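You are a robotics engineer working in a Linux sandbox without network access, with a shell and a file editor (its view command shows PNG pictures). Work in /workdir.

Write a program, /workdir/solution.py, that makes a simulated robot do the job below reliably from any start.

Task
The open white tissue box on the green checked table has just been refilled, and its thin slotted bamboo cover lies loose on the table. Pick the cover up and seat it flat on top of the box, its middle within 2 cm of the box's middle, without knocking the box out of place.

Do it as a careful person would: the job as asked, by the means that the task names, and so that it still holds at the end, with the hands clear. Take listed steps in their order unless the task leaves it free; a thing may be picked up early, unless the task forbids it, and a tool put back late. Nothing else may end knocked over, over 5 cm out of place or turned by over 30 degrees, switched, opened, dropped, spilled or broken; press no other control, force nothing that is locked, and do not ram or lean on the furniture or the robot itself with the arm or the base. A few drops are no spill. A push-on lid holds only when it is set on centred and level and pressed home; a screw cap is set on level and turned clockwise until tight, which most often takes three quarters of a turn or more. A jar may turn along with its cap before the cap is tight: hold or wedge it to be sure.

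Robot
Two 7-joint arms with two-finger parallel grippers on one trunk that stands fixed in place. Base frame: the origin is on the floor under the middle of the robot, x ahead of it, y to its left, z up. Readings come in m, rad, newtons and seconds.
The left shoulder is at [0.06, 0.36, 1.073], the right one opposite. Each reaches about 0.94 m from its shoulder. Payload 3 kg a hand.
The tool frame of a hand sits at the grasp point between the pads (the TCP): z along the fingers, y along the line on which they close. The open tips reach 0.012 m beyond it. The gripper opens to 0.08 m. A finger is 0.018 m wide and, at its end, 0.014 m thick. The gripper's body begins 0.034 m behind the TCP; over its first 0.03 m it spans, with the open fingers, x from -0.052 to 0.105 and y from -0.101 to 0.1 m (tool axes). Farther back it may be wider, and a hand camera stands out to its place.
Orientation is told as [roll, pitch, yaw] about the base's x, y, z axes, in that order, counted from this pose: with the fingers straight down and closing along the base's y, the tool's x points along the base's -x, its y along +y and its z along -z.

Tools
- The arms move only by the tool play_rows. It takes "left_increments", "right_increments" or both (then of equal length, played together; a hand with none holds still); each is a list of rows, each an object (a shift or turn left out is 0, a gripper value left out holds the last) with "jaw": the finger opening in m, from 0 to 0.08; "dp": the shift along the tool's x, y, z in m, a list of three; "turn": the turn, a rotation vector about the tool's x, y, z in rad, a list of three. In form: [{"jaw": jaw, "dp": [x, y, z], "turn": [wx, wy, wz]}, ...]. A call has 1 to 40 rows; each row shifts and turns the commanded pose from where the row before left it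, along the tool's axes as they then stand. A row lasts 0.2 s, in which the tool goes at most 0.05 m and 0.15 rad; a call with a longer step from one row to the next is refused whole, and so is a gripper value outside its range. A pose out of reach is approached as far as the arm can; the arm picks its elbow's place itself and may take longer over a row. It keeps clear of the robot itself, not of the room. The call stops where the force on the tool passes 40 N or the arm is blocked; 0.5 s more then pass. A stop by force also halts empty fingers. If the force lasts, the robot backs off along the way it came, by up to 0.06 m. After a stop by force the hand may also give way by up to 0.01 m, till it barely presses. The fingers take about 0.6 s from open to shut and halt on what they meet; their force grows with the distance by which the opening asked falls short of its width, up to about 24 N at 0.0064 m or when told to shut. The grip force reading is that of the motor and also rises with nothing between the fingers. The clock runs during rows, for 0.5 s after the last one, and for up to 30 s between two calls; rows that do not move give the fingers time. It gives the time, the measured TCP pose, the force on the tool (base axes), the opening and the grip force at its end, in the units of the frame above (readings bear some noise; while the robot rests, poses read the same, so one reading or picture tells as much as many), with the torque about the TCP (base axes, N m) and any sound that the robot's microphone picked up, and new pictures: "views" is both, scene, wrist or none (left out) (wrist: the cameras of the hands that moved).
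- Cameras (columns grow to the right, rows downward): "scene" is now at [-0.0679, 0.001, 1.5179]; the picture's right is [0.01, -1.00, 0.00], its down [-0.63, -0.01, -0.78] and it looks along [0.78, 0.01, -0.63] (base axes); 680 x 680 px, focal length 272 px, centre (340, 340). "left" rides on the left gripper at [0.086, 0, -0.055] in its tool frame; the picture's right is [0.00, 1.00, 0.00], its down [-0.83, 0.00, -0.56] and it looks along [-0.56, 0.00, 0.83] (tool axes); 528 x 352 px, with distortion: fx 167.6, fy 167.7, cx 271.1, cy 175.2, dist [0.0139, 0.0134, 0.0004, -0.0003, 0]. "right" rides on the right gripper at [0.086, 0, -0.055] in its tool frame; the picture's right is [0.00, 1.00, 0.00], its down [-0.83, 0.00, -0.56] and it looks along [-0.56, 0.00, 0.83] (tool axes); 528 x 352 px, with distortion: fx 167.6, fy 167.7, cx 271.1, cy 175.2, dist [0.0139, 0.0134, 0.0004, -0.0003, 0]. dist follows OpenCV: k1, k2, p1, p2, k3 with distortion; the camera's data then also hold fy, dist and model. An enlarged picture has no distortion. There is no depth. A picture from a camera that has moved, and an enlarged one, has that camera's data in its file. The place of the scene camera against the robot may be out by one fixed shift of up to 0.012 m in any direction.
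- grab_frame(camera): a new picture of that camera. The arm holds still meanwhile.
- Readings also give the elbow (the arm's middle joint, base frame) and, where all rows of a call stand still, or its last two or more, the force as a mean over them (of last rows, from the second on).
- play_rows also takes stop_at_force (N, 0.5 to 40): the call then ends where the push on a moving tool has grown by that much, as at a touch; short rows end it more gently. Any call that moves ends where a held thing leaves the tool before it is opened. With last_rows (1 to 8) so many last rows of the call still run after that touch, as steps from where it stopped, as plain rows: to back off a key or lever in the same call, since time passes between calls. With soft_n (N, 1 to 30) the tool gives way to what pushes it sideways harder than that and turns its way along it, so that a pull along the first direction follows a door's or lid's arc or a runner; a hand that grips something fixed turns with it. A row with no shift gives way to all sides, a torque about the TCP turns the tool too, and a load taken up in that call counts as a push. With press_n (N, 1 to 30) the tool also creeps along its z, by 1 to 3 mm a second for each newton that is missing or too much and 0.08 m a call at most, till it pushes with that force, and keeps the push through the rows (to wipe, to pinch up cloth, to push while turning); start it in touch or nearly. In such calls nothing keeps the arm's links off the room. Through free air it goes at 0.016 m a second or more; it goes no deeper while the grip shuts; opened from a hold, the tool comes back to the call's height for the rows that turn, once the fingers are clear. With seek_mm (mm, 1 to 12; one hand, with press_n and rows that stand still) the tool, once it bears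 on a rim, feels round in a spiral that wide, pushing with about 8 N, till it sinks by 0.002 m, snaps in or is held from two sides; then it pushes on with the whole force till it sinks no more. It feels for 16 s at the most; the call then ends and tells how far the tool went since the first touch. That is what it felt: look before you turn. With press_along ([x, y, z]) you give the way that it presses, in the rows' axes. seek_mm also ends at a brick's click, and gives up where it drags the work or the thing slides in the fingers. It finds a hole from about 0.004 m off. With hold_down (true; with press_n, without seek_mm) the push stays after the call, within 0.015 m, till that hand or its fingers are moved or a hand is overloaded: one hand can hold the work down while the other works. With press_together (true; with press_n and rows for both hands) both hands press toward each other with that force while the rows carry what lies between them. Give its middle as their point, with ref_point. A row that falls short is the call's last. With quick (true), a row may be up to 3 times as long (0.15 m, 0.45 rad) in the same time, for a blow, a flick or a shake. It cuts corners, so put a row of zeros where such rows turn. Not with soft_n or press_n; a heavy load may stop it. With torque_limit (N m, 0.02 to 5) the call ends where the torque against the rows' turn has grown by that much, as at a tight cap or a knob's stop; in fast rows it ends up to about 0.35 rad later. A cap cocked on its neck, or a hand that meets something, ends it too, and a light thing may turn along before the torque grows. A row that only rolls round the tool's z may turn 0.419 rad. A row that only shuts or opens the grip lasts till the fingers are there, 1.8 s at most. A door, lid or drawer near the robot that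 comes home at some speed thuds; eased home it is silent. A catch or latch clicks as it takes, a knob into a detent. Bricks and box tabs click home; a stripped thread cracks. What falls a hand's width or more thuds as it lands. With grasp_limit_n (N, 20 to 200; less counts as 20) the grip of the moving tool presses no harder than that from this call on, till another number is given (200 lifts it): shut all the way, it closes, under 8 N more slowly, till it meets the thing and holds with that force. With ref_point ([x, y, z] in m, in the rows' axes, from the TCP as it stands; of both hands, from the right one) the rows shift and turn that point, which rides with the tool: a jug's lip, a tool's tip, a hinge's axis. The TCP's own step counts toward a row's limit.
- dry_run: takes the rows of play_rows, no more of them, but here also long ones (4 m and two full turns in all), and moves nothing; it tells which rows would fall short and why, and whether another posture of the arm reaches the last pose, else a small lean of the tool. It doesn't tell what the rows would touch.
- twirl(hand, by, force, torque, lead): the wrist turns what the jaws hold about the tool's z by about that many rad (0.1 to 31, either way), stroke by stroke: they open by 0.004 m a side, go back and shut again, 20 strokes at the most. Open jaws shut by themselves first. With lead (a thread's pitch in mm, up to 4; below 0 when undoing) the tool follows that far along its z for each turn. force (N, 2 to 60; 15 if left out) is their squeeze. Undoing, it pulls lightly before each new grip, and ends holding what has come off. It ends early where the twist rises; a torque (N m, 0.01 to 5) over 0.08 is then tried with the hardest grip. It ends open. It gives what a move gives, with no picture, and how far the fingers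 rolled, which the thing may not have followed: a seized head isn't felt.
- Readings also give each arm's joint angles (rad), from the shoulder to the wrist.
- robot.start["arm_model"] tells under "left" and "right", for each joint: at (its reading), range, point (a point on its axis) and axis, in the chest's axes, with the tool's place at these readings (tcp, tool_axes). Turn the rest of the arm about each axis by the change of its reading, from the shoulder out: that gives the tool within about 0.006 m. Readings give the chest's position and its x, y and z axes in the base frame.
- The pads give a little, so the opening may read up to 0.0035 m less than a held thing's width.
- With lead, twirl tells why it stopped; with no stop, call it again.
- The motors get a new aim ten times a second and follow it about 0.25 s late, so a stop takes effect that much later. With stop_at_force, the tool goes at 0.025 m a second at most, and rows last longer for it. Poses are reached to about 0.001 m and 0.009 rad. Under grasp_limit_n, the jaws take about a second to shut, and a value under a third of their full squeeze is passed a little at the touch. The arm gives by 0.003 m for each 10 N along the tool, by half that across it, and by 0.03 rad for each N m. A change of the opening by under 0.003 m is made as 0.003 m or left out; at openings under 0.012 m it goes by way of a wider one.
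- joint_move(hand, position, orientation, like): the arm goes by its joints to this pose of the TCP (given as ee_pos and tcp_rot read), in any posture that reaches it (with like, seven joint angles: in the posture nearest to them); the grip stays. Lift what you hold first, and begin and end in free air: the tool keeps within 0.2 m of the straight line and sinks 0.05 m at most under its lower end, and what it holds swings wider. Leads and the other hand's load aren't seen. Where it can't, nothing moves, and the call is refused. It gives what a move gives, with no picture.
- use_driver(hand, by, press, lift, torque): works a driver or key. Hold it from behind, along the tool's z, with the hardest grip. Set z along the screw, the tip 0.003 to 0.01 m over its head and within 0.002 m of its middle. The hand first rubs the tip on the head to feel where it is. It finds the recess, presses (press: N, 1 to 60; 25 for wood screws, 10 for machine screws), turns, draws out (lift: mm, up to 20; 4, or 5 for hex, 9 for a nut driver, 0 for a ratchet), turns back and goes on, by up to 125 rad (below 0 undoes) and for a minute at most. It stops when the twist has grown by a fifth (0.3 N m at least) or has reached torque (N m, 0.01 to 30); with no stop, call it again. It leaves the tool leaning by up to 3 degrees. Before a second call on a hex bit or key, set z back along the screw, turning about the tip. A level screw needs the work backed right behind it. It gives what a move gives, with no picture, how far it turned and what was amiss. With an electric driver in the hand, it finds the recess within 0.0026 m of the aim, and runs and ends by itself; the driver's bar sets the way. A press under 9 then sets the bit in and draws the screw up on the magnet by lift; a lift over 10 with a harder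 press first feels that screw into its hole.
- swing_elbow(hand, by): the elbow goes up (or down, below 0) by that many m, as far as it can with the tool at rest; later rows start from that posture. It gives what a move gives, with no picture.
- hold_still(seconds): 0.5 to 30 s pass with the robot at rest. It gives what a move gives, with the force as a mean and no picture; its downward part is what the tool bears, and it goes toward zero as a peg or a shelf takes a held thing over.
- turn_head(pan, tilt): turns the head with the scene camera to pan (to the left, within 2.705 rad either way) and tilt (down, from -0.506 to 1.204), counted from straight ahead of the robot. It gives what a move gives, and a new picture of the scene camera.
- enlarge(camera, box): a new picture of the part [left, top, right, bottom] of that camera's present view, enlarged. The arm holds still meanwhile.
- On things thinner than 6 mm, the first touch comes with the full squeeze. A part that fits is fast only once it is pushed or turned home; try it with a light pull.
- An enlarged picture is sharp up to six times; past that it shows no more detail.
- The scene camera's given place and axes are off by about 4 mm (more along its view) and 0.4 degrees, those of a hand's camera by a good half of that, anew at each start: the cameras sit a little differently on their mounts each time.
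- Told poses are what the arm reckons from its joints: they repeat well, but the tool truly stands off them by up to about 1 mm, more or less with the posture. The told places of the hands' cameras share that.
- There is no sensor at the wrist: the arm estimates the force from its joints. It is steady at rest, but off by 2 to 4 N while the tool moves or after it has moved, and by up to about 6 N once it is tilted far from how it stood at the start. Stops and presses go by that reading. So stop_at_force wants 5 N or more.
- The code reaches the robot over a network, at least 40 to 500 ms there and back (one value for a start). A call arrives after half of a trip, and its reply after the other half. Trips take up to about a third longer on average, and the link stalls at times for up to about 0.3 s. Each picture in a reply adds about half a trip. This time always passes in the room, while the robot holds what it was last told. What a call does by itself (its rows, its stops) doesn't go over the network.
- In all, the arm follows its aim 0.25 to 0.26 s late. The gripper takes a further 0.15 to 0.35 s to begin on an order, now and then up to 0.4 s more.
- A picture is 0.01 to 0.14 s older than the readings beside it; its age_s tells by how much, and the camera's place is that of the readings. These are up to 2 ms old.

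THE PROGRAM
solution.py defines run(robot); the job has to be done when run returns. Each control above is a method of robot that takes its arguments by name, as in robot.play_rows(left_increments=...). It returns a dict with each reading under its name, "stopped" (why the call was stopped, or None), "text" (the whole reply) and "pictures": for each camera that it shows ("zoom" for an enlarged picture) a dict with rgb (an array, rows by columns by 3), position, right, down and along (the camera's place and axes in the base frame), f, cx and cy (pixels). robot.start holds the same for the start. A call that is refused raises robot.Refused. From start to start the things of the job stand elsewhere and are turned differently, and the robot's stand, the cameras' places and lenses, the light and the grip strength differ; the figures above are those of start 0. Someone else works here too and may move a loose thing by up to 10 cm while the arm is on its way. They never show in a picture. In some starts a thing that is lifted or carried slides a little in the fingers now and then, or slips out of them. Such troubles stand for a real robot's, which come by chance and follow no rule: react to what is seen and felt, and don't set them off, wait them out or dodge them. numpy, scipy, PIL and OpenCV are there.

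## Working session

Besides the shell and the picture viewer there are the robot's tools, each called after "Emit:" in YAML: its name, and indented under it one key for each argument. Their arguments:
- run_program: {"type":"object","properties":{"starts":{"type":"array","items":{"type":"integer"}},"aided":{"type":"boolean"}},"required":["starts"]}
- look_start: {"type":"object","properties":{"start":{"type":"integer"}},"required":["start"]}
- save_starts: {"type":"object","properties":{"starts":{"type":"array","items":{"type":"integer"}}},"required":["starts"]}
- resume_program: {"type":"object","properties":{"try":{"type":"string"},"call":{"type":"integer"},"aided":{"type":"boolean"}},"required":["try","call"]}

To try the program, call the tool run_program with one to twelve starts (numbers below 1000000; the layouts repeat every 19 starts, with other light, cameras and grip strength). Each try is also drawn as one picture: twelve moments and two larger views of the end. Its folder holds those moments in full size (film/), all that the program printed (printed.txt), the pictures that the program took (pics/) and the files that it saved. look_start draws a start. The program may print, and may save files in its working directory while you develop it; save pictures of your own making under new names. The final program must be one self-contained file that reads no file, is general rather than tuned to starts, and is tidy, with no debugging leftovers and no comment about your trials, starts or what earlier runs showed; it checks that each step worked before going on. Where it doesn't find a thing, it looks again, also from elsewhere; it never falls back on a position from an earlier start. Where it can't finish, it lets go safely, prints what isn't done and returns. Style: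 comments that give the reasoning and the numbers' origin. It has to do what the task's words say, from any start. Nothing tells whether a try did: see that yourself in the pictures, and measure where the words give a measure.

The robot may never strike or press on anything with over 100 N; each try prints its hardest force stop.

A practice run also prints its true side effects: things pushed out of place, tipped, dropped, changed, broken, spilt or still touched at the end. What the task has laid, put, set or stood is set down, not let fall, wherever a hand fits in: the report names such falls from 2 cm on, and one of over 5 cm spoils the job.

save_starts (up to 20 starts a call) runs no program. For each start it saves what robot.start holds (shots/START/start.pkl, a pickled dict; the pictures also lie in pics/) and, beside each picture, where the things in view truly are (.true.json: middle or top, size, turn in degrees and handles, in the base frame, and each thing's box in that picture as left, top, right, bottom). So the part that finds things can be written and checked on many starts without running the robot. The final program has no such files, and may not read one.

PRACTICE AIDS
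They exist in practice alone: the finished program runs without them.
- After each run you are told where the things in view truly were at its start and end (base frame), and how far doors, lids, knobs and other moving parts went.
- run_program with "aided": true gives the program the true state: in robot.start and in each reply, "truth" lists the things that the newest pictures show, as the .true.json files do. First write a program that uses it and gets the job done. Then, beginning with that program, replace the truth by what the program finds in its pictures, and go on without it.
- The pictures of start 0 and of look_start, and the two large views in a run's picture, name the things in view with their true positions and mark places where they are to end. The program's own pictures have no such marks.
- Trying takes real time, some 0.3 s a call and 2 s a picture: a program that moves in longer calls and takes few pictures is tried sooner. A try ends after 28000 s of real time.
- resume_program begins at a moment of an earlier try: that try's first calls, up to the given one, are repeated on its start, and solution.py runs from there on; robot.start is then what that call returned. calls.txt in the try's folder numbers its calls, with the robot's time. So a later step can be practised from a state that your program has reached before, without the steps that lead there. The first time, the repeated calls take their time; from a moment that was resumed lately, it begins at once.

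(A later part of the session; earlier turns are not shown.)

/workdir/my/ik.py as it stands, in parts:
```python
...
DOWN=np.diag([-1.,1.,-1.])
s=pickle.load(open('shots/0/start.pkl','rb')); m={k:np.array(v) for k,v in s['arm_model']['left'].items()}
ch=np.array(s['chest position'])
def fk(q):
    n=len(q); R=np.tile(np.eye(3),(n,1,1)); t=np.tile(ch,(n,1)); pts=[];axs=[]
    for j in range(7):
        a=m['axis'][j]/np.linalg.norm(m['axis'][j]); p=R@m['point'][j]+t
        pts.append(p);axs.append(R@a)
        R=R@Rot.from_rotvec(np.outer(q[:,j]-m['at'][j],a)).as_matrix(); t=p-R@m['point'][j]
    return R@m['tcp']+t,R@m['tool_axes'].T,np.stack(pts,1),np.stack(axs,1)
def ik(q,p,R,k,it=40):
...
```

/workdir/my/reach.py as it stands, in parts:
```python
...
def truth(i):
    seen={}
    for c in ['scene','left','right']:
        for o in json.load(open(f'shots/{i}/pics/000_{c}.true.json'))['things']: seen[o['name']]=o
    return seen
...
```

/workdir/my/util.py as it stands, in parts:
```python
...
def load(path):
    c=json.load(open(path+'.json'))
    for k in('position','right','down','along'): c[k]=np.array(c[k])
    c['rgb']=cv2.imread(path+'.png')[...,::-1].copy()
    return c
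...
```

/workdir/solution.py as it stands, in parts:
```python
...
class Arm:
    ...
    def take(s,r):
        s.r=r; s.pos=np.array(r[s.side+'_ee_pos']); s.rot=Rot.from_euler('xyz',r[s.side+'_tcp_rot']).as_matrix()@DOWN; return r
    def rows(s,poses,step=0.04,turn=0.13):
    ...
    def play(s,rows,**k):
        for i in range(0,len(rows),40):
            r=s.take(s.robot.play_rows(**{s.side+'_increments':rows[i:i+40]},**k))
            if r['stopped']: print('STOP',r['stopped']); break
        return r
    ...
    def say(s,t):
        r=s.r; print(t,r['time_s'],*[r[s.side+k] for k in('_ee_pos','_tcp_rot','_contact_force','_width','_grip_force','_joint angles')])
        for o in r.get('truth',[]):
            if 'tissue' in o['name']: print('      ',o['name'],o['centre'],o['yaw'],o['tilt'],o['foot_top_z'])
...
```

View /workdir/my/a.png

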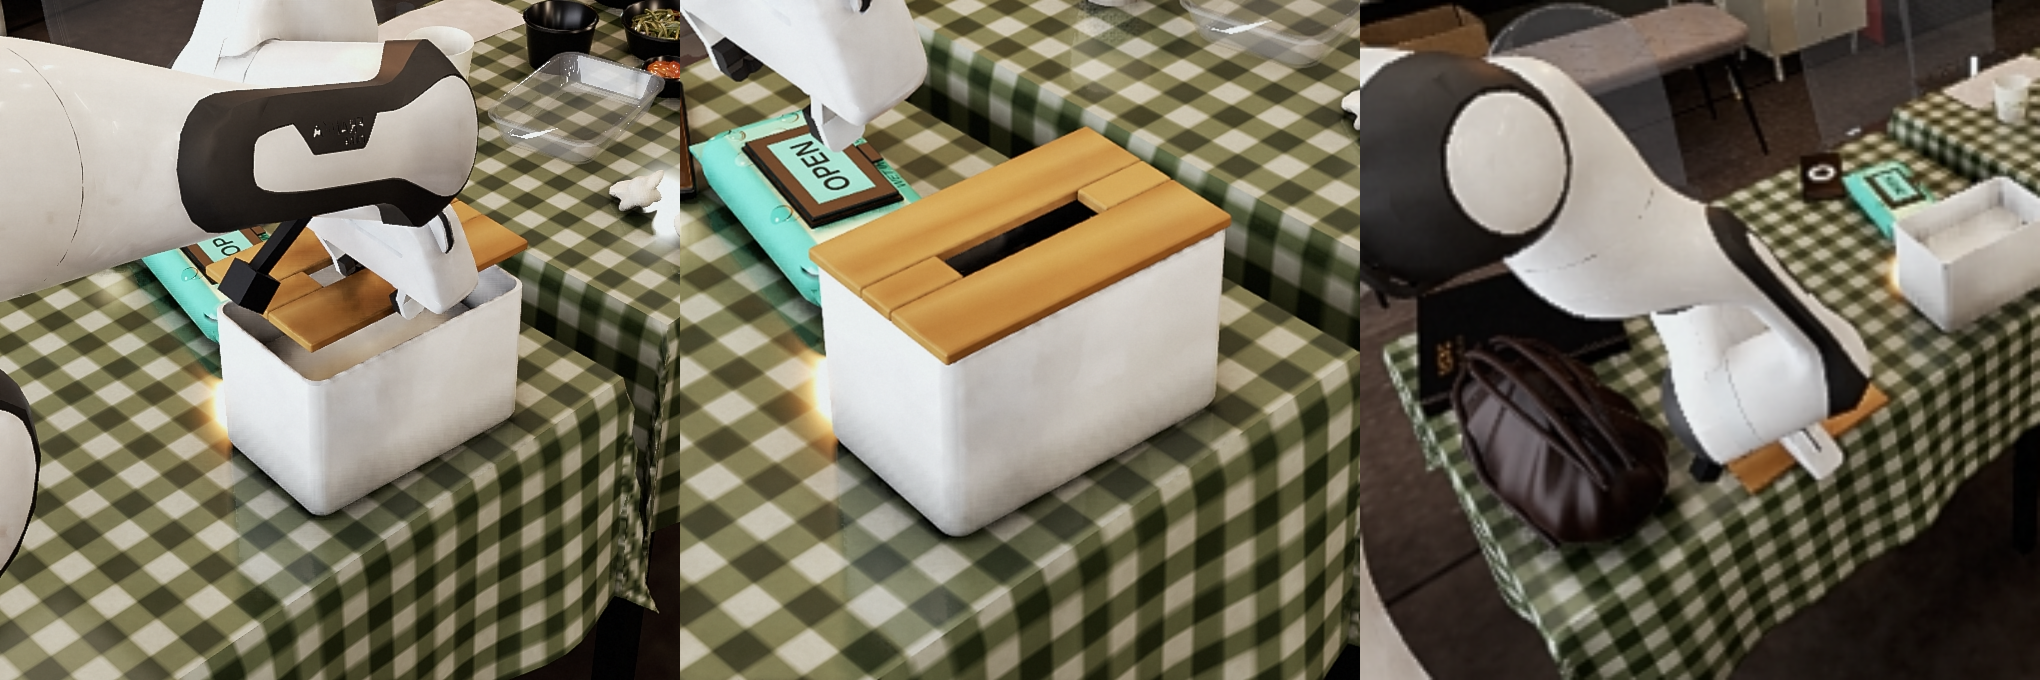

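```bash
cd /workdir; mkdir -p src; cat > src/a_head.py <<'EOF'
"""Pick up the slotted bamboo cover and seat it on the open tissue box.

The cover is wider than the gripper opens, so it is taken by one of its two
long rails: one finger in the slot, the other at the outer edge. The box may
stand beyond the reach of an upright hand, so the hand leans along the slot,
which keeps both fingertips level. Where even that falls short, the cover is
set on the rim a little early and slid home with the fingertips.

Poses are 4 x 4 matrices in the base frame. The cover and the box have their
origin in the middle of their underside, x along their length and z up.
"""
import itertools

import cv2
import numpy as np
from scipy import ndimage
from scipy.spatial.transform import Rotation

# The things, in m.
TABLE_Z = 0.75
COVER = np.array([0.200, 0.125, 0.008])
SLOT = np.array([0.100, 0.026])
BOX = np.array([0.200, 0.125, 0.125])
RAIL = (COVER[1] - SLOT[1]) / 2
RAIL_MIDDLE = (COVER[1] + SLOT[1]) / 4

# The hand, from the robot's description.
TIP = 0.012                 # the fingertips beyond the TCP
FINGER_WIDTH = 0.018
FINGER_THICKNESS = 0.014
# This opening has the inner finger in the middle of the slot, 6 mm from either side.
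RAIL_OPENING = RAIL + SLOT[1] - FINGER_THICKNESS
FINGERS_DOWN = np.diag([-1.0, 1.0, -1.0, 1.0])


class Setback(Exception):
    """A step did not work out; the job starts again from a fresh look."""


# ------------------------------------------------------------------ poses

def pose(position=(0, 0, 0), yaw=0.0, pitch=0.0, roll=0.0):
    result = np.eye(4)
    result[:3, :3] = Rotation.from_euler('xyz', [roll, pitch, yaw]).as_matrix()
    result[:3, 3] = position
    return result


def shifted(poses, offset):
    result = np.array(poses)
    result[..., :3, 3] += offset
    return result


def raised(poses, height):
    return shifted(poses, (0, 0, height))


def placed(poses, points):
    """Points (m, 3) of a body as they lie at one pose or at each of many."""
    return points @ np.swapaxes(poses[..., :3, :3], -1, -2) + poses[..., None, :3, 3]


def wrap(angle, period=2 * np.pi):
    return (angle + period / 2) % period - period / 2


def heading(poses):
    """The turn about the vertical, read from the y axis, which leaning leaves level."""
    return np.arctan2(-poses[..., 0, 1], poses[..., 1, 1])


def slope(thing):
    return np.arccos(min(1.0, abs(thing[2, 2])))


def distance(a, b):
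    return np.linalg.norm(a[:3, 3] - b[:3, 3])


def misfit(a, b):
    """How far apart two poses of the cover or of the box are: level distance and turn."""
    return np.linalg.norm((a - b)[:2, 3]), abs(wrap(heading(a) - heading(b), np.pi))


def grid(*axes):
    return np.array(list(itertools.product(*axes)), float)


def block_distance(points, block, size):
    """Distance from points to a solid block that stands at this pose."""
    local = (points - block[:3, 3]) @ block[:3, :3] - (0, 0, size[2] / 2)
    return np.linalg.norm(np.maximum(np.abs(local) - size / 2, 0), axis=-1)


EOF
cat > src/b_arm.py <<'EOF'
# ------------------------------------------------------------------ the arm

# The hand's outline in tool axes, from the robot's description: body and camera.
HAND_POINTS = np.vstack([grid((-0.052, 0, 0.035), np.linspace(-0.101, 0.101, 7), (-0.034, -0.1)),
                         grid((0.105,), (-0.02, 0.02), (-0.034, -0.075))])
FINGER_POINTS = np.vstack([grid((-0.009, 0.009), (-0.045, 0.045), (TIP,)),
                           grid((-0.011, 0.011), (-0.06, 0.06), (-0.02,))])
CAMERA_PLACE = np.array([0.086, 0, -0.055])
CAMERA_SLANT = np.arcsin(0.56)      # the hand's camera looks this far towards the fingers


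class Arm:
    """One arm: its readings, its kinematic model and its moves."""

    def __init__(self, robot, side):
        self.robot, self.side = robot, side
        model = {key: np.array(value) for key, value in robot.start['arm_model'][side].items()}
        chest = np.eye(4)
        chest[:3, :3] = np.transpose(robot.start['chest axes'])
        chest[:3, 3] = robot.start['chest position']
        self.zero, self.limits = model['at'], model['range']
        self.points = placed(chest, model['point'])
        self.axes = model['axis'] @ chest[:3, :3].T
        self.axes /= np.linalg.norm(self.axes, axis=1, keepdims=True)
        self.tool = pose(model['tcp'])
        self.tool[:3, :3] = model['tool_axes'].T
        self.tool = chest @ self.tool
        self.shoulder, elbow, wrist = self.points[[1, 3, 5]]
        self.length = np.linalg.norm(elbow - self.shoulder) + np.linalg.norm(wrist - elbow)
        # The wrist joint circles the tool's axis, this far behind the TCP and at this radius.
        local = (wrist - self.tool[:3, 3]) @ self.tool[:3, :3]
        self.wrist_back, self.wrist_radius = -local[2], np.hypot(*local[:2])
        self.roll_sense = -np.sign(self.axes[6] @ self.tool[:3, 2])
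        self.outward = np.sign(self.shoulder[1])
        self.note(robot.start)

    def note(self, reply):
        roll, pitch, yaw = reply[self.side + '_tcp_rot']
        self.pose = pose(reply[self.side + '_ee_pos'], yaw, pitch, roll) @ FINGERS_DOWN
        self.joints = np.array(reply[self.side + '_joint angles'])
        self.opening = reply[self.side + '_width']
        return reply

    def forward(self, joints):
        """Tool poses, joint places and joint axes for rows of joint angles."""
        carried = np.tile(np.eye(4), (len(joints), 1, 1))
        points, axes = [], []
        for point, axis, angle in zip(self.points, self.axes, (joints - self.zero).T):
            points.append(placed(carried, point[None])[:, 0])
            axes.append(carried[:, :3, :3] @ axis)
            turn = np.tile(np.eye(4), (len(joints), 1, 1))
            turn[:, :3, :3] = Rotation.from_rotvec(np.outer(angle, axis)).as_matrix()
            turn[:, :3, 3] = point - turn[:, :3, :3] @ point
            carried = carried @ turn
        return carried @ self.tool, np.stack(points, 1), np.stack(axes, 1)

    def bearing(self, points):
        offset = points - self.shoulder
        return np.arctan2(offset[..., 1], offset[..., 0])

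    def wrist_roll(self, poses):
        """The last joint's angle at these poses, roughly, on the side where it has room."""
        def twist(tool):
            behind = tool[..., :3, 3] - self.wrist_back * tool[..., :3, 2]
            return self.roll_sense * (heading(tool) - self.bearing(behind))
        middle = self.limits[6].mean()
        return middle + wrap(self.zero[6] + twist(poses) - twist(self.tool) - middle)

    def swivel(self, start, goal):
        """The turn about the vertical between two poses, the way round that the wrist allows."""
        wanted = self.roll_sense * (self.wrist_roll(goal) - self.wrist_roll(start))
        return wanted + wrap(heading(goal) - heading(start) - wanted)

    def solve(self, poses):
        """Joint angles for many poses, and whether each is reached inside the joints' ranges.

        Like the robot, this goes there by the least joint motion, so it ends
        in nearly the posture that the arm will take.
        """
        joints = np.tile(self.joints, (len(poses), 1))
        joints[:, 6] += self.wrist_roll(poses) - self.wrist_roll(self.pose)
        lever = 0.3     # m: weighs turns against shifts
        for _ in range(45):
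            tool, points, axes = self.forward(joints)
            turn = Rotation.from_matrix(poses[:, :3, :3] @ tool[:, :3, :3].swapaxes(1, 2))
            error = np.hstack([(poses - tool)[:, :3, 3], lever * turn.as_rotvec()])
            size = np.linalg.norm(error, axis=1)
            error *= (0.04 / np.maximum(size, 0.04))[:, None]
            rates = np.concatenate([np.cross(axes, tool[:, None, :3, 3] - points), lever * axes], 2)
            damped = rates.swapaxes(1, 2) @ rates + 2e-4 * np.eye(6)
            joints += (rates @ np.linalg.solve(damped, error[..., None]))[..., 0]
        room = np.minimum(joints - self.limits[:, 0], self.limits[:, 1] - joints).min(1)
        return joints, (size < 0.001) & (room > 0.12)

    def spare_reach(self, poses):
        """How much farther the arm could stretch at these poses."""
        axis = poses[..., :3, 2]
        offset = self.shoulder - poses[..., :3, 3] + self.wrist_back * axis
        along = (offset * axis).sum(-1)
        across = np.linalg.norm(offset - along[..., None] * axis, axis=-1)
        return self.length - np.hypot(along, across - self.wrist_radius)

    def within_reach(self, goal):
        """The goal, drawn towards the shoulder until it is easy to reach."""
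        while self.spare_reach(goal) < 0.012:
            inward = (self.shoulder - goal[:3, 3]) * (1, 1, 0)
            goal = shifted(goal, 0.005 * inward / np.linalg.norm(inward))
        return goal

    def links(self, joints):
        """Balls that enclose the wrist and the forearm: centres (n, m, 3) and radii (m)."""
        tool, points, axes = self.forward(joints)
        wrist, elbow = points[:, 5], points[:, 3]
        back = axes[:, 4] * np.sign(((elbow - wrist) * axes[:, 4]).sum(1, keepdims=True))
        shell = -self.outward * 0.075 * axes[:, 5]      # the forearm's flat side cheek
        balls = [(tool[:, :3, 3] - depth * tool[:, :3, 2], 0.055) for depth in (0.13, 0.19, 0.25)]
        balls += [(wrist, 0.06)] + [(wrist + way * back + shell, 0.055) for way in (0, 0.07, 0.14)]
        balls += [(wrist + way * back, 0.07) for way in (0.18, 0.25, 0.32)] + [(elbow, 0.09)]
        centres, radii = zip(*balls)
        return np.stack(centres, 1), np.array(radii)

    def path(self, goals, step):
        """Poses one row apart, through the goals, at most step (m) and 4 * step (rad) each."""
        poses, start = [], self.pose
        for goal in goals:
            swivel = self.swivel(start, goal)
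            rest = Rotation.from_matrix(
                (pose(yaw=swivel) @ start)[:3, :3].T @ goal[:3, :3]).as_rotvec()
            turn = abs(swivel) + np.linalg.norm(rest)
            count = int(max(distance(start, goal) / step, turn / min(4 * step, 0.14))) + 1
            for part in np.arange(1, count + 1) / count:
                between = pose(yaw=part * swivel) @ start
                between[:3, :3] = between[:3, :3] @ Rotation.from_rotvec(part * rest).as_matrix()
                between[:3, 3] = start[:3, 3] + part * (goal - start)[:3, 3]
                poses.append(between)
            start = goal
        return poses

    def play(self, rows, **options):
        """Play rows, 40 to a call; returns why they were stopped, or None."""
        for first in range(0, len(rows), 40):
            call = {self.side + '_increments': rows[first:first + 40]}
            stopped = self.note(self.robot.play_rows(**call, **options))['stopped']
            if stopped:
                return stopped
        return None

    def follow(self, goals, step, pause=0, **options):
        poses = [self.pose] + self.path(goals, step)
        changes = [np.linalg.inv(a) @ b for a, b in zip(poses, poses[1:])]
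        rows = [{'dp': change[:3, 3].tolist(),
                 'turn': Rotation.from_matrix(change[:3, :3]).as_rotvec().tolist()}
                for change in changes]
        return self.play(rows + [{'dp': [0, 0, 0]}] * pause, **options)

    def move(self, *goals, step=0.04):
        """Go through the goals and come to rest, so that pictures and readings agree."""
        stopped = self.follow(goals, step, pause=2)
        if stopped:
            raise Setback(f'the {self.side} arm was stopped: {stopped}')
        if distance(self.pose, goals[-1]) > 0.008:
            raise Setback(f'the {self.side} arm fell short of its goal')

    def feel(self, goal, force):
        """Go slowly towards the goal; True if something was touched on the way."""
        return self.follow([goal], 0.004, stop_at_force=force) is not None

    def set_jaws(self, opening):
        self.play([{'jaw': float(opening)}])

    def view_pose(self, target, height, aside=0.0):
        """A hand pose with the camera this high over the target, looking at it from the robot's side.

        The fingers fill the bottom of the picture, so the target is put 13
        degrees above its middle.
        """
        yaw = self.bearing(target) + aside
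        for back in np.arange(0.12, 1.0, 0.02):
            lean = np.arctan2(back, height) - CAMERA_SLANT + np.radians(13)
            tool = pose(yaw=yaw, pitch=-lean) @ FINGERS_DOWN
            camera = target + (-back * np.cos(yaw), -back * np.sin(yaw), height)
            tool[:3, 3] = camera - tool[:3, :3] @ CAMERA_PLACE
            if self.spare_reach(tool) > 0.02:
                break
        return tool


EOF
cat > src/d_plan.py <<'EOF'
# ------------------------------------------------------------------ planning

HALF_TURNS = (pose(), pose(yaw=np.pi))      # the cover and the box look the same both ways round
HOVER = 0.03            # the cover is brought this high over the rim before it is lowered
LEAST_ROOM = 0.008      # between the arm and anything else
LEAST_SPARE = 0.010     # of the arm's length: a fully stretched arm is not exact
# Where the cover may be set down in the box's frame, nearest first. At the
# last of these its middle is still over 25 mm inside the rim.
SHORTFALLS = np.array(sorted(
    [(x, 0, 0) for x in np.arange(-14, 15) * 0.005] + [(0, y, 0) for y in np.arange(-7, 8) * 0.005 if y],
    key=np.linalg.norm))


def rail_grip(side, along, lean):
    """The tool's pose in the cover's frame, the fingertips' lowest edge level with its underside."""
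    tool = pose(pitch=-lean) @ FINGERS_DOWN
    tips = np.array([along, side * RAIL_MIDDLE, FINGER_WIDTH / 2 * abs(np.sin(lean))])
    return shifted(tool, tips - TIP * tool[:3, 2])


class Planner:
    """Chooses grips and strokes that the arm reaches with room to spare."""

    def __init__(self, arm, box, clutter):
        self.arm, self.box, self.clutter = arm, box, clutter

    def room(self, poses):
        """For many tool poses, the arm's least distance from the things; -1 where out of reach."""
        joints, reached = self.arm.solve(poses)
        centres, radii = self.arm.links(joints)
        hand = placed(poses, HAND_POINTS)
        points = np.concatenate([centres, hand], 1)
        radii = np.concatenate([radii, np.zeros(len(HAND_POINTS))])
        away = np.minimum(block_distance(points, self.box, BOX), self.clutter.distance(points))
        room = (away - radii).min(1)
        over_table = (points[..., 2] - radii).min(1) - self.box[2, 3]
        # The table's height is known better than the outline of things on it.
        room = np.where(over_table > LEAST_ROOM, room, over_table)
        return np.where(reached & (self.arm.spare_reach(poses) > LEAST_SPARE), room, -1)

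    def set_downs(self, grips):
        """For each grip, the best pose of the cover on the rim, the hand's turn being free.

        Returns these poses and their costs, for the cover turned either way.
        """
        results = []
        for half_turn in HALF_TURNS:
            seats = raised(self.box, BOX[2]) @ shifted(np.tile(half_turn, (len(SHORTFALLS), 1, 1)), SHORTFALLS)
            tools = seats @ grips[:, None]
            spare = np.minimum(self.arm.spare_reach(tools), self.arm.spare_reach(raised(tools, HOVER)))
            nearest = np.argmax(spare > LEAST_SPARE, axis=1)
            spare = spare[np.arange(len(grips)), nearest]
            short = np.linalg.norm(SHORTFALLS[nearest], axis=1)
            cost = 4 * (short > 0.006) + short / 0.01 + np.maximum(0, 1 - spare / 0.03) ** 2
            usable = (spare > LEAST_SPARE) & (self.room(seats[nearest] @ grips) > LEAST_ROOM / 2)
            results.append((seats[nearest], np.where(usable, cost, np.inf)))
        return results

    def transfer(self, cover):
        """The best way to take the cover to the box: (cover's pose, grip, seat), or None.

        An upright hand at the slot's middle holds best, so leaning and
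        gripping off the middle cost something, as does passing close to things.
        The hand can lean farther with its camera on top (below 0).
        """
        choices = grid((-1, 1), np.arange(-3, 4) * 0.01, np.radians(np.arange(-30, 21, 5)))
        grips = np.array([rail_grip(*choice) for choice in choices])
        grip_cost = (choices[:, 1] / 0.03) ** 2 + (choices[:, 2] / np.radians(20)) ** 2
        set_downs = self.set_downs(grips)
        best, best_cost = None, np.inf
        for half_turn in HALF_TURNS:
            picks = cover @ half_turn @ grips
            room = self.room(picks)
            if cover[2, 3] < self.box[2, 3] + BOX[2] / 2:
                fingers = placed(picks, FINGER_POINTS)
                room = np.minimum(room, 2 * block_distance(fingers, self.box, BOX).min(1))
            pick_cost = np.where(room > LEAST_ROOM, 8 * np.maximum(0, 1 - room / 0.04) ** 2, np.inf)
            pick_cost += 0.1 * np.abs(self.arm.swivel(self.arm.pose, picks))
            for seats, seat_cost in set_downs:
                cost = grip_cost + pick_cost + seat_cost + 0.3 * np.abs(self.arm.swivel(picks, seats @ grips))
                index = np.argmin(cost)
                if cost[index] < best_cost:
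                    best, best_cost = (cover @ half_turn, grips[index], seats[index]), cost[index]
                    self.debug = (choices[index], room[index], cost[index])
        return best

    def seat(self, grip):
        """The best pose on the rim for a cover that is already held so, or None."""
        options = [(cost[0] + 0.3 * abs(self.arm.swivel(self.arm.pose, seats[0] @ grip)), seats[0])
                   for seats, cost in self.set_downs(grip[None])]
        cost, seat = min(options, key=lambda option: option[0])
        return seat if np.isfinite(cost) else None

    def stroke(self, cover):
        """Start and end of a fingertip push that slides the cover home along one of the box's axes."""
        offset = (cover - self.box)[:3, 3] @ self.box[:3, :3]
        axis = np.argmax(np.abs(offset[:2]))
        forward = -np.sign(offset[axis]) * self.box[:3, axis]
        yaw = np.arctan2(forward[1], forward[0])
        # The fingertips' front edge meets the cover 3.5 mm over the rim and
        # stops 1 mm short of the box's wall.
        goal = raised(self.box, BOX[2] + 0.0035)[:3, 3] - (BOX[axis] / 2 + 0.001) * forward
        goal += offset[1 - axis] * self.box[:3, 1 - axis]
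        for lean in np.radians(np.arange(10, 51, 5)):
            end = pose(yaw=yaw, pitch=-lean) @ FINGERS_DOWN
            end[:3, 3] = goal - end[:3, :3] @ (-FINGER_WIDTH / 2, 0, TIP)
            start = shifted(end, -(abs(offset[axis]) + 0.012) * forward)
            if self.arm.spare_reach(end) > 0.015 and self.room(np.array([start, end])).min() > LEAST_ROOM:
                return start, end
        return None


EOF
cat > my/plantest.py <<'EOF'
import sys,pickle,time; sys.path.insert(0,'my')
exec(''.join(open(f'src/{n}.py').read() for n in ['a_head','b_arm','d_plan']))
from reach import truth
class R: pass
def P(o): return pose([*o['centre'][:2],o['foot_top_z'][0]],np.radians(o['yaw']))
class Bag:
    def __init__(s,o): s.p=P(o); s.size=np.array(o['size'])
    def distance(s,pts): return block_distance(pts,s.p,s.size-[0.06,0.06,0.03])-0.03
np.set_printoptions(precision=3,suppress=True)
for i in range(19):
    r=R(); r.start=pickle.load(open(f'shots/{i}/start.pkl','rb')); t=truth(i)
    a=Arm(r,'left'); box=P(t['tissue box']); pl=Planner(a,box,Bag(t['leather handbag']))
    t0=time.time(); b=pl.transfer(P(t['bamboo tissue box cover']))
    if b is None: print(i,None); continue
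    c,g,s=b; ch,room,cost=pl.debug
    off=(s-box)[:3,3]@box[:3,:3]
    print(i,'side',ch[0],'s',round(ch[1],3),'lean',round(np.degrees(ch[2])),'yaw',round(np.degrees(heading(c))),'->',round(np.degrees(heading(s))),'swivel',round(np.degrees(a.swivel(c@g,s@g))),'off',off[:2],'room %.3f cost %.1f spare %.3f %.3f'%(room,cost,a.spare_reach(c@g),a.spare_reach(s@g)), 'stroke' if np.abs(off[:2]).max()>0.006 and pl.stroke(s) else '', '%.1fs'%(time.time()-t0))
EOF
python3 my/plantest.py
```

```text
0 side -1.0 s 0.01 lean 20 yaw -45 -> -50 swivel -5 off [-0.005 -0.   ] room 0.018 cost 4.6 spare 0.300 0.013  0.2s
1 side -1.0 s 0.01 lean -30 yaw -45 -> -140 swivel -95 off [0. 0.] room 0.064 cost 3.3 spare 0.072 0.011  0.2s
2 None
3 side -1.0 s -0.01 lean 15 yaw -45 -> -45 swivel 0 off [0. 0.] room 0.042 cost 0.8 spare 0.285 0.026  0.2s
4 side 1.0 s -0.02 lean 5 yaw -45 -> -36 swivel 9 off [0. 0.] room 0.022 cost 2.3 spare 0.017 0.127  0.2s
5 side -1.0 s 0.0 lean 0 yaw -45 -> -53 swivel -8 off [0. 0.] room 0.080 cost 0.1 spare 0.202 0.051  0.2s
6 side -1.0 s 0.01 lean -10 yaw -45 -> -139 swivel -94 off [0. 0.] room 0.048 cost 1.0 spare 0.184 0.022  0.2s
7 side 1.0 s -0.01 lean 10 yaw -45 -> -36 swivel 9 off [0. 0.] room 0.028 cost 1.3 spare 0.013 0.103  0.2s
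8 side -1.0 s 0.0 lean 5 yaw -45 -> -45 swivel 0 off [0. 0.] room 0.091 cost 0.2 spare 0.196 0.024  0.2s
9 side -1.0 s -0.01 lean 15 yaw -45 -> -43 swivel 2 off [0. 0.] room 0.043 cost 0.9 spare 0.169 0.019  0.2s
10 side 1.0 s 0.0 lean 0 yaw -45 -> -22 swivel 23 off [0. 0.] room 0.052 cost 0.2 spare 0.012 0.100  0.2s
11 None
12 side -1.0 s 0.02 lean -20 yaw -45 -> -129 swivel -84 off [-0.    0.02] room 0.039 cost 8.3 spare 0.074 0.013 stroke 0.2s
13 side -1.0 s 0.0 lean 10 yaw -45 -> -57 swivel -12 off [0. 0.] room 0.033 cost 0.9 spare 0.258 0.014  0.2s
14 side 1.0 s -0.03 lean 20 yaw -45 -> 5 swivel 50 off [0. 0.] room 0.087 cost 2.6 spare 0.130 0.015  0.2s
15 side -1.0 s 0.01 lean -10 yaw -45 -> -54 swivel -9 off [0. 0.] room 0.037 cost 0.5 spare 0.270 0.035  0.2s
16 side -1.0 s 0.01 lean -15 yaw -45 -> -144 swivel -99 off [0. 0.] room 0.056 cost 1.5 spare 0.121 0.015  0.2s
17 side -1.0 s -0.02 lean 20 yaw -45 -> -35 swivel 10 off [0. 0.] room 0.081 cost 1.7 spare 0.266 0.018  0.2s
18 side 1.0 s 0.03 lean -20 yaw -45 -> 135 swivel -180 off [-0.005 -0.   ] room 0.053 cost 3.9 spare 0.012 0.012  0.2s
```

```bash
cd /workdir; python3 - <<'EOF'
import re
s=open('src/d_plan.py').read()
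old=s[s.index('def rail_grip'):s.index('class Planner')]
new='''def grip_pose(x, y, yaw, lean):
    """The tool's pose in the cover's frame, the fingertips' lowest edge level with its underside."""
    tool = pose(yaw=yaw, pitch=-lean) @ FINGERS_DOWN
    return shifted(tool, (x, y, FINGER_WIDTH / 2 * abs(np.sin(lean))) - TIP * tool[:3, 2])


def grip_choices():
    """All grips and what each costs.

    An upright hand at the middle of a rail holds best. A grip on a short end
    is farther from the cover's weight and has less play in the slot, but lets
    the hand lean the other way. The hand can lean farther with its camera on
    top (below 0). 0.03 m off the middle, a finger is still 7 mm from the slot's end.
    """
    grips, costs = [], []
    for side, lean in grid((-1, 1), np.radians(np.arange(-30, 21, 5))):
        lean_cost = (lean / np.radians(20)) ** 2
        for along in np.arange(-3, 4) * 0.01:
            grips.append(grip_pose(along, side * RAIL_MIDDLE, 0, lean))
            costs.append(lean_cost + (along / 0.03) ** 2)
        grips.append(grip_pose(side * END_MIDDLE, COVER[2] / 2 * np.tan(lean), np.pi / 2, lean))
        costs.append(lean_cost + 2.5)
    return np.array(grips), np.array(costs)


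'''
s=s.replace(old,new)
old=s[s.index('        """The best way to take'):s.index('        set_downs = self.set_downs(grips)')]
s=s.replace(old,'''        """The cheapest way to take the cover to the box: cost, cover's pose, grip and seat."""
        grips, grip_cost = grip_choices()
''')
s=s.replace("best, best_cost = None, np.inf","best = (np.inf, None, None, None)")
s=s.replace('''                if cost[index] < best_cost:
                    best, best_cost = (cover @ half_turn, grips[index], seats[index]), cost[index]
                    self.debug = (choices[index], room[index], cost[index])
''','''                if cost[index] < best[0]:
                    best = (cost[index], cover @ half_turn, grips[index], seats[index])
''')
open('src/d_plan.py','w').write(s)
s=open('src/a_head.py').read()
s=s.replace("RAIL_MIDDLE = (COVER[1] + SLOT[1]) / 4\n","RAIL_MIDDLE = (COVER[1] + SLOT[1]) / 4\nEND_MIDDLE = (COVER[0] + SLOT[0]) / 4\n")
open('src/a_head.py','w').write(s)
EOF
cat > my/plantest.py <<'EOF'
import sys,pickle,time; sys.path.insert(0,'my')
exec(''.join(open(f'src/{n}.py').read() for n in ['a_head','b_arm','d_plan']))
from reach import truth
class R: pass
def P(o): return pose([*o['centre'][:2],o['foot_top_z'][0]],np.radians(o['yaw']))
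class Bag:
    def __init__(s,o): s.p=P(o); s.size=np.array(o['size'])
    def distance(s,pts): return block_distance(pts,s.p,s.size-[0.06,0.06,0.03])-0.03
np.set_printoptions(precision=3,suppress=True)
for i in range(19):
  for side in('left','right'):
    r=R(); r.start=pickle.load(open(f'shots/{i}/start.pkl','rb')); t=truth(i)
    a=Arm(r,side); box=P(t['tissue box']); pl=Planner(a,box,Bag(t['leather handbag']))
    t0=time.time(); cost,c,g,s=pl.transfer(P(t['bamboo tissue box cover']))
    if c is None:
        if side=='left': print(i,side,None)
        continue
    off=(s-box)[:3,3]@box[:3,:3]; tip=g[:3,3]+TIP*g[:3,2]
    print(i,side,'tip',tip[:2],'lean',round(np.degrees(np.arcsin(-g[2,0]))),'yaw',round(np.degrees(heading(c@g))),'->',round(np.degrees(heading(s@g))),'swivel',round(np.degrees(a.swivel(c@g,s@g))),'off',off[:2],'room %.3f cost %.1f spare %.3f %.3f'%(pl.room((c@g)[None])[0],cost,a.spare_reach(c@g),a.spare_reach(s@g)), 'stroke' if np.abs(off[:2]).max()>0.006 and pl.stroke(s) else '')
EOF
python3 my/plantest.py
```

```text
0 left tip [ 0.075 -0.001] lean -10 yaw 45 -> -140 swivel -185 off [0. 0.] room 0.058 cost 3.9 spare 0.160 0.021 
1 left tip [ 0.01  -0.038] lean -30 yaw -45 -> -140 swivel -95 off [0. 0.] room 0.064 cost 3.3 spare 0.072 0.011 
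2 left tip [ 0.075 -0.002] lean -30 yaw 45 -> -139 swivel -184 off [-0.07 -0.  ] room 0.129 cost 17.2 spare 0.075 0.011 stroke
3 left tip [-0.01  -0.038] lean 15 yaw -45 -> -45 swivel 0 off [0. 0.] room 0.042 cost 0.8 spare 0.285 0.026 
4 left tip [-0.02   0.038] lean 5 yaw -45 -> -36 swivel 9 off [0. 0.] room 0.022 cost 2.3 spare 0.017 0.127 
5 left tip [ 0.    -0.038] lean 0 yaw -45 -> -53 swivel -8 off [0. 0.] room 0.080 cost 0.1 spare 0.202 0.051 
6 left tip [ 0.01  -0.038] lean -10 yaw -45 -> -139 swivel -94 off [0. 0.] room 0.048 cost 1.0 spare 0.184 0.022 
7 left tip [-0.01   0.038] lean 10 yaw -45 -> -36 swivel 9 off [0. 0.] room 0.028 cost 1.3 spare 0.013 0.103 
8 left tip [ 0.    -0.038] lean 5 yaw -45 -> -45 swivel 0 off [0. 0.] room 0.091 cost 0.2 spare 0.196 0.024 
9 left tip [-0.01  -0.038] lean 15 yaw -45 -> -43 swivel 2 off [0. 0.] room 0.043 cost 0.9 spare 0.169 0.019 
10 left tip [0.    0.038] lean 0 yaw -45 -> -22 swivel 23 off [0. 0.] room 0.052 cost 0.2 spare 0.012 0.100 
11 left tip [-0.075  0.   ] lean 5 yaw 45 -> 45 swivel 0 off [0. 0.] room 0.067 cost 2.8 spare 0.022 0.021 
12 left tip [0.075 0.001] lean 20 yaw -135 -> -39 swivel 96 off [0. 0.] room 0.022 cost 5.9 spare 0.170 0.018 
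12 right tip [0.    0.038] lean 20 yaw 135 -> 51 swivel -84 off [-0.06 -0.  ] room 0.031 cost 12.4 spare 0.015 0.012 stroke
13 left tip [ 0.    -0.038] lean 10 yaw -45 -> -57 swivel -12 off [0. 0.] room 0.033 cost 0.9 spare 0.258 0.014 
13 right tip [-0.075 -0.002] lean -30 yaw -135 -> -147 swivel -12 off [0.    0.025] room 0.009 cost 16.8 spare 0.026 0.015 stroke
14 left tip [-0.03   0.038] lean 20 yaw -45 -> 5 swivel 50 off [0. 0.] room 0.087 cost 2.6 spare 0.130 0.015 
15 left tip [ 0.01  -0.038] lean -10 yaw -45 -> -54 swivel -9 off [0. 0.] room 0.037 cost 0.5 spare 0.270 0.035 
15 right tip [0.    0.038] lean 5 yaw 135 -> 126 swivel -9 off [ 0.   -0.01] room 0.060 cost 5.7 spare 0.011 0.014 stroke
16 left tip [ 0.01  -0.038] lean -15 yaw -45 -> -144 swivel -99 off [0. 0.] room 0.056 cost 1.5 spare 0.121 0.015 
17 left tip [-0.02  -0.038] lean 20 yaw -45 -> -35 swivel 10 off [0. 0.] room 0.081 cost 1.7 spare 0.266 0.018 
17 right tip [0.02  0.038] lean -25 yaw 135 -> 145 swivel 10 off [0.    0.005] room 0.080 cost 3.2 spare 0.044 0.012 
18 left tip [0.03  0.038] lean -20 yaw -45 -> 135 swivel -180 off [-0.005 -0.   ] room 0.053 cost 3.9 spare 0.012 0.012 
```

```bash
cd /workdir; cat > src/e_job.py <<'EOF'
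# ------------------------------------------------------------------ the job

TRAVEL_Z = TABLE_Z + 0.26       # an empty hand passes over everything on the table
SEATED = (0.008, np.radians(4))     # well inside the 2 cm asked, yet more than the cameras err


class Job:
    def __init__(self, robot):
        self.robot = robot
        self.arms = [Arm(robot, 'left'), Arm(robot, 'right')]
        self.arm = self.arms[0]
        self.eyes = Eyes(robot)
        self.cover = self.box = self.clutter = None

    def rise(self):
        """Lift the hand out from among the things."""
        arm = self.arm
        if arm.pose[2, 3] < TRAVEL_Z - 0.02:
            arm.move(arm.within_reach(raised(arm.pose, 0.03)),
                     arm.within_reach(raised(arm.pose, TRAVEL_Z - arm.pose[2, 3])))

    def park(self, arm):
        """High in front of its own shoulder, an arm hides nothing from the scene camera."""
        goal = pose(arm.shoulder + (0.38, 0.04 * arm.outward, 0.06)) @ FINGERS_DOWN
        if distance(arm.pose, goal) > 0.01:
            arm.move(goal)

    def use(self, arm):
        if arm is not self.arm:
            self.rise()
            self.park(self.arm)
            self.arm = arm

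    def come_down_to(self, goal):
        """Travel high, then straight down to the goal."""
        self.rise()
        self.arm.move(self.arm.within_reach(raised(goal, max(0.02, TRAVEL_Z - goal[2, 3]))), goal)

    def survey(self):
        self.rise()
        for arm in self.arms:
            self.park(arm)
        arm, eyes = self.arm, self.eyes
        scene = eyes.grab('scene')
        box, cover = eyes.find_box([scene]), eyes.find_cover([scene])
        zoom = eyes.enlarge(scene, np.vstack([placed(box, grid((-.15,.15),(-.11,.11),(0,.14))), placed(cover, grid((-.15,.15),(-.11,.11),(0,)))]))
        arm.move(arm.view_pose(box[:3, 3] + (0, 0, BOX[2] / 2), 0.33))
        near_box = eyes.grab(arm.side)
        eyes.enlarge(near_box, placed(box, grid((-.13,.13),(-.09,.09),(0,.14))))
        self.box = eyes.find_box([near_box])
        if cover[2, 3] < TABLE_Z + 0.1:
            arm.move(arm.view_pose(cover[:3, 3], 0.40))
        near_cover = eyes.grab(arm.side)
        self.cover = eyes.find_cover([near_cover])
        self.clutter = eyes.clutter()

    def on_rim(self):
        return abs(self.cover[2, 3] - self.box[2, 3] - BOX[2]) < 0.006 and slope(self.cover) < np.radians(3)

    def seated(self):
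        return self.on_rim() and np.all(np.less(misfit(self.cover, self.box), SEATED))

    def pick(self, cover, grip):
        arm, eyes = self.arm, self.eyes
        arm.set_jaws(RAIL_OPENING)
        self.come_down_to(arm.within_reach(raised(cover @ grip, 0.10)))
        for height in (0.03, 0.018):
            seen = eyes.track_cover(eyes.grab(arm.side), cover)
            if seen is None or distance(seen, cover) > 0.012:
                raise Setback('the cover is no longer where it was')
            cover = seen
            arm.move(raised(cover @ grip, height), step=0.02)
        goal = cover @ grip
        touched = arm.feel(raised(goal, -0.004), 6)
        print('touch', touched, (arm.pose - goal)[:3, 3].round(4))
        if arm.pose[2, 3] > goal[2, 3] + 0.004:
            raise Setback('a finger missed the slot')
        arm.move(raised(goal, 0.001))
        arm.set_jaws(0)
        print('opening', arm.opening)
        if abs(arm.opening - RAIL) > 0.005:
            arm.set_jaws(RAIL_OPENING)
            raise Setback('the fingers did not close on the cover')
        eyes.grab(arm.side)
        return np.linalg.inv(cover) @ arm.pose

    def check_grip(self, grip):
        arm = self.arm
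        if abs(arm.opening - RAIL) > 0.005:
            raise Setback('the cover slipped out of the fingers')
        seen = self.eyes.track_cover(self.eyes.grab(arm.side), arm.pose @ np.linalg.inv(grip), held=True)
        return np.linalg.inv(seen) @ arm.pose

    def place(self, grip, seat):
        arm, eyes = self.arm, self.eyes
        arm.move(raised(arm.pose, 0.02), step=0.01)
        grip = self.check_grip(grip)
        over = raised(seat @ grip, HOVER)
        height = over[2, 3] + 0.055
        arm.move(arm.within_reach(raised(arm.pose, height - arm.pose[2, 3])), step=0.025)
        eyes.grab('scene')
        arm.move(arm.within_reach(raised(over, 0.055)), over, step=0.025)
        scene = eyes.grab('scene')
        eyes.enlarge(scene, placed(self.box, grid((-.2,.2),(-.16,.16),(0,.16))))
        box = eyes.find_box([scene])
        if misfit(box, self.box)[0] > 0.004:
            print('BOX MOVED')
            self.box = box
            seat = Planner(arm, box, self.clutter).seat(grip)
        grip = self.check_grip(grip)
        goal = seat @ grip
        arm.move(raised(goal, 0.012), step=0.02)
        touched = arm.feel(raised(goal, -0.006), 5)
        print('set down', touched, (arm.pose - goal)[:3, 3].round(4))
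        eyes.grab(arm.side)
        arm.set_jaws(RAIL_OPENING - 0.002)
        arm.move(raised(arm.pose, HOVER), step=0.01)
        eyes.grab(arm.side)

    def slide(self, start, end):
        arm = self.arm
        arm.set_jaws(0.06)
        self.come_down_to(raised(start, 0.03))
        self.eyes.grab(arm.side)
        arm.move(start, step=0.01)
        self.eyes.grab(arm.side)
        touched = arm.feel(end, 8)
        print('slide', touched, (arm.pose - end)[:3, 3].round(4))
        self.eyes.grab(arm.side)
        arm.move(shifted(arm.pose, 0.015 * (start - end)[:3, 3] / distance(start, end)), step=0.01)

    def advance(self):
        planners = [Planner(arm, self.box, self.clutter) for arm in self.arms]
        if self.on_rim():
            for planner in planners:
                stroke = planner.stroke(self.cover)
                if stroke:
                    self.use(planner.arm)
                    return self.slide(*stroke)
        plans = [(*planner.transfer(self.cover), planner.arm) for planner in planners]
        cost, cover, grip, seat, arm = min(plans, key=lambda plan: plan[0])
        if cover is None:
            raise Setback('no grip reaches both the cover and the box')
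        tip = grip[:3, 3] + TIP * grip[:3, 2]
        print('PLAN', arm.side, round(cost, 1), 'tip', tip[:2].round(3), 'lean', round(np.degrees(np.arcsin(-grip[2, 0]))), 'off', ((seat - self.box)[:3, 3] @ self.box[:3, :3])[:2].round(3))
        self.use(arm)
        self.place(self.pick(cover, grip), seat)

    def run(self):
        for _ in range(4):
            try:
                self.survey()
                if self.seated():
                    print('The cover is seated on the box.')
                    break
                self.advance()
            except Setback as trouble:
                print('Starting again:', trouble)
                self.arm.set_jaws(RAIL_OPENING)
        self.rise()


def run(robot):
    Job(robot).run()
EOF
cat > src/z_truth.py <<'EOF'

import pickle
def _P(o): return pose([*o['centre'][:2],o['centre'][2]-o['size'][2]/2],np.radians(o['yaw']))
class Eyes:
    def __init__(s,robot): s.robot=robot; s.t={}; s.n=0
    def rec(s,r,key,cam):
        for o in r['truth']: s.t[o['name']]=o
        p=r['pictures'][key]; p['camera']=cam; s.n+=1
        import inspect
        who=[f.function for f in inspect.stack()][2]
        pickle.dump(dict(pic=p,truth=r['truth'],who=who,kind=key,read={k:v for k,v in s.robot.last.items() if k not in('pictures','text','truth')}),open(f'v{s.n:02d}.pkl','wb'))
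        print('  ',s.n,who,cam,key,[(o['name'][-5:],o['centre'],o['yaw'],o['tilt']) for o in r['truth'] if 'tissue' in o['name']])
        return p
    def grab(s,cam): return s.rec(s.robot.grab_frame(camera=cam),cam,cam)
    def enlarge(s,pic,pts):
        d=pts-pic['position']; z=d@pic['along']; uv=np.stack([pic['cx']+pic['f']*(d@pic['right'])/z,pic['cy']+pic['f']*(d@pic['down'])/z],1)
        h,w=pic['rgb'].shape[:2]; b=np.clip([*uv.min(0),*uv.max(0)],0,[w,h,w,h])
        return s.rec(s.robot.enlarge(camera=pic['camera'],box=[int(x) for x in b]),'zoom',pic['camera'])
    def find_box(s,v): return _P(s.t['tissue box'])
    def find_cover(s,v): return _P(s.t['bamboo tissue box cover'])
    def track_cover(s,v,g,held=False):
        c=s.find_cover(v)
        return c if abs(wrap(heading(c)-heading(g)))<np.pi/2 else c@HALF_TURNS[1]
    def clutter(s):
        o=s.t['leather handbag']
        class B:
            def distance(b,pts): return block_distance(pts,_P(o),np.array(o['size'])-[0.06,0.06,0.03])-0.03
        return B()
class Spy:
    def __init__(s,r): s._r=r; s.start=r.start; s.Refused=r.Refused; s.last=r.start
    def __getattr__(s,n):
        f=getattr(s._r,n)
        def g(**k):
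            r=f(**k)
            if 'left_ee_pos' in r: s.last=r
            if r['stopped'] and 'as much as was asked' not in r['stopped']: print('STOPPED',r['stopped'])
            return r
        return g
def run(robot): Job(Spy(robot)).run()
EOF
cat src/a_head.py src/b_arm.py src/d_plan.py src/e_job.py src/z_truth.py > solution.py
```

```text
(no output)
```

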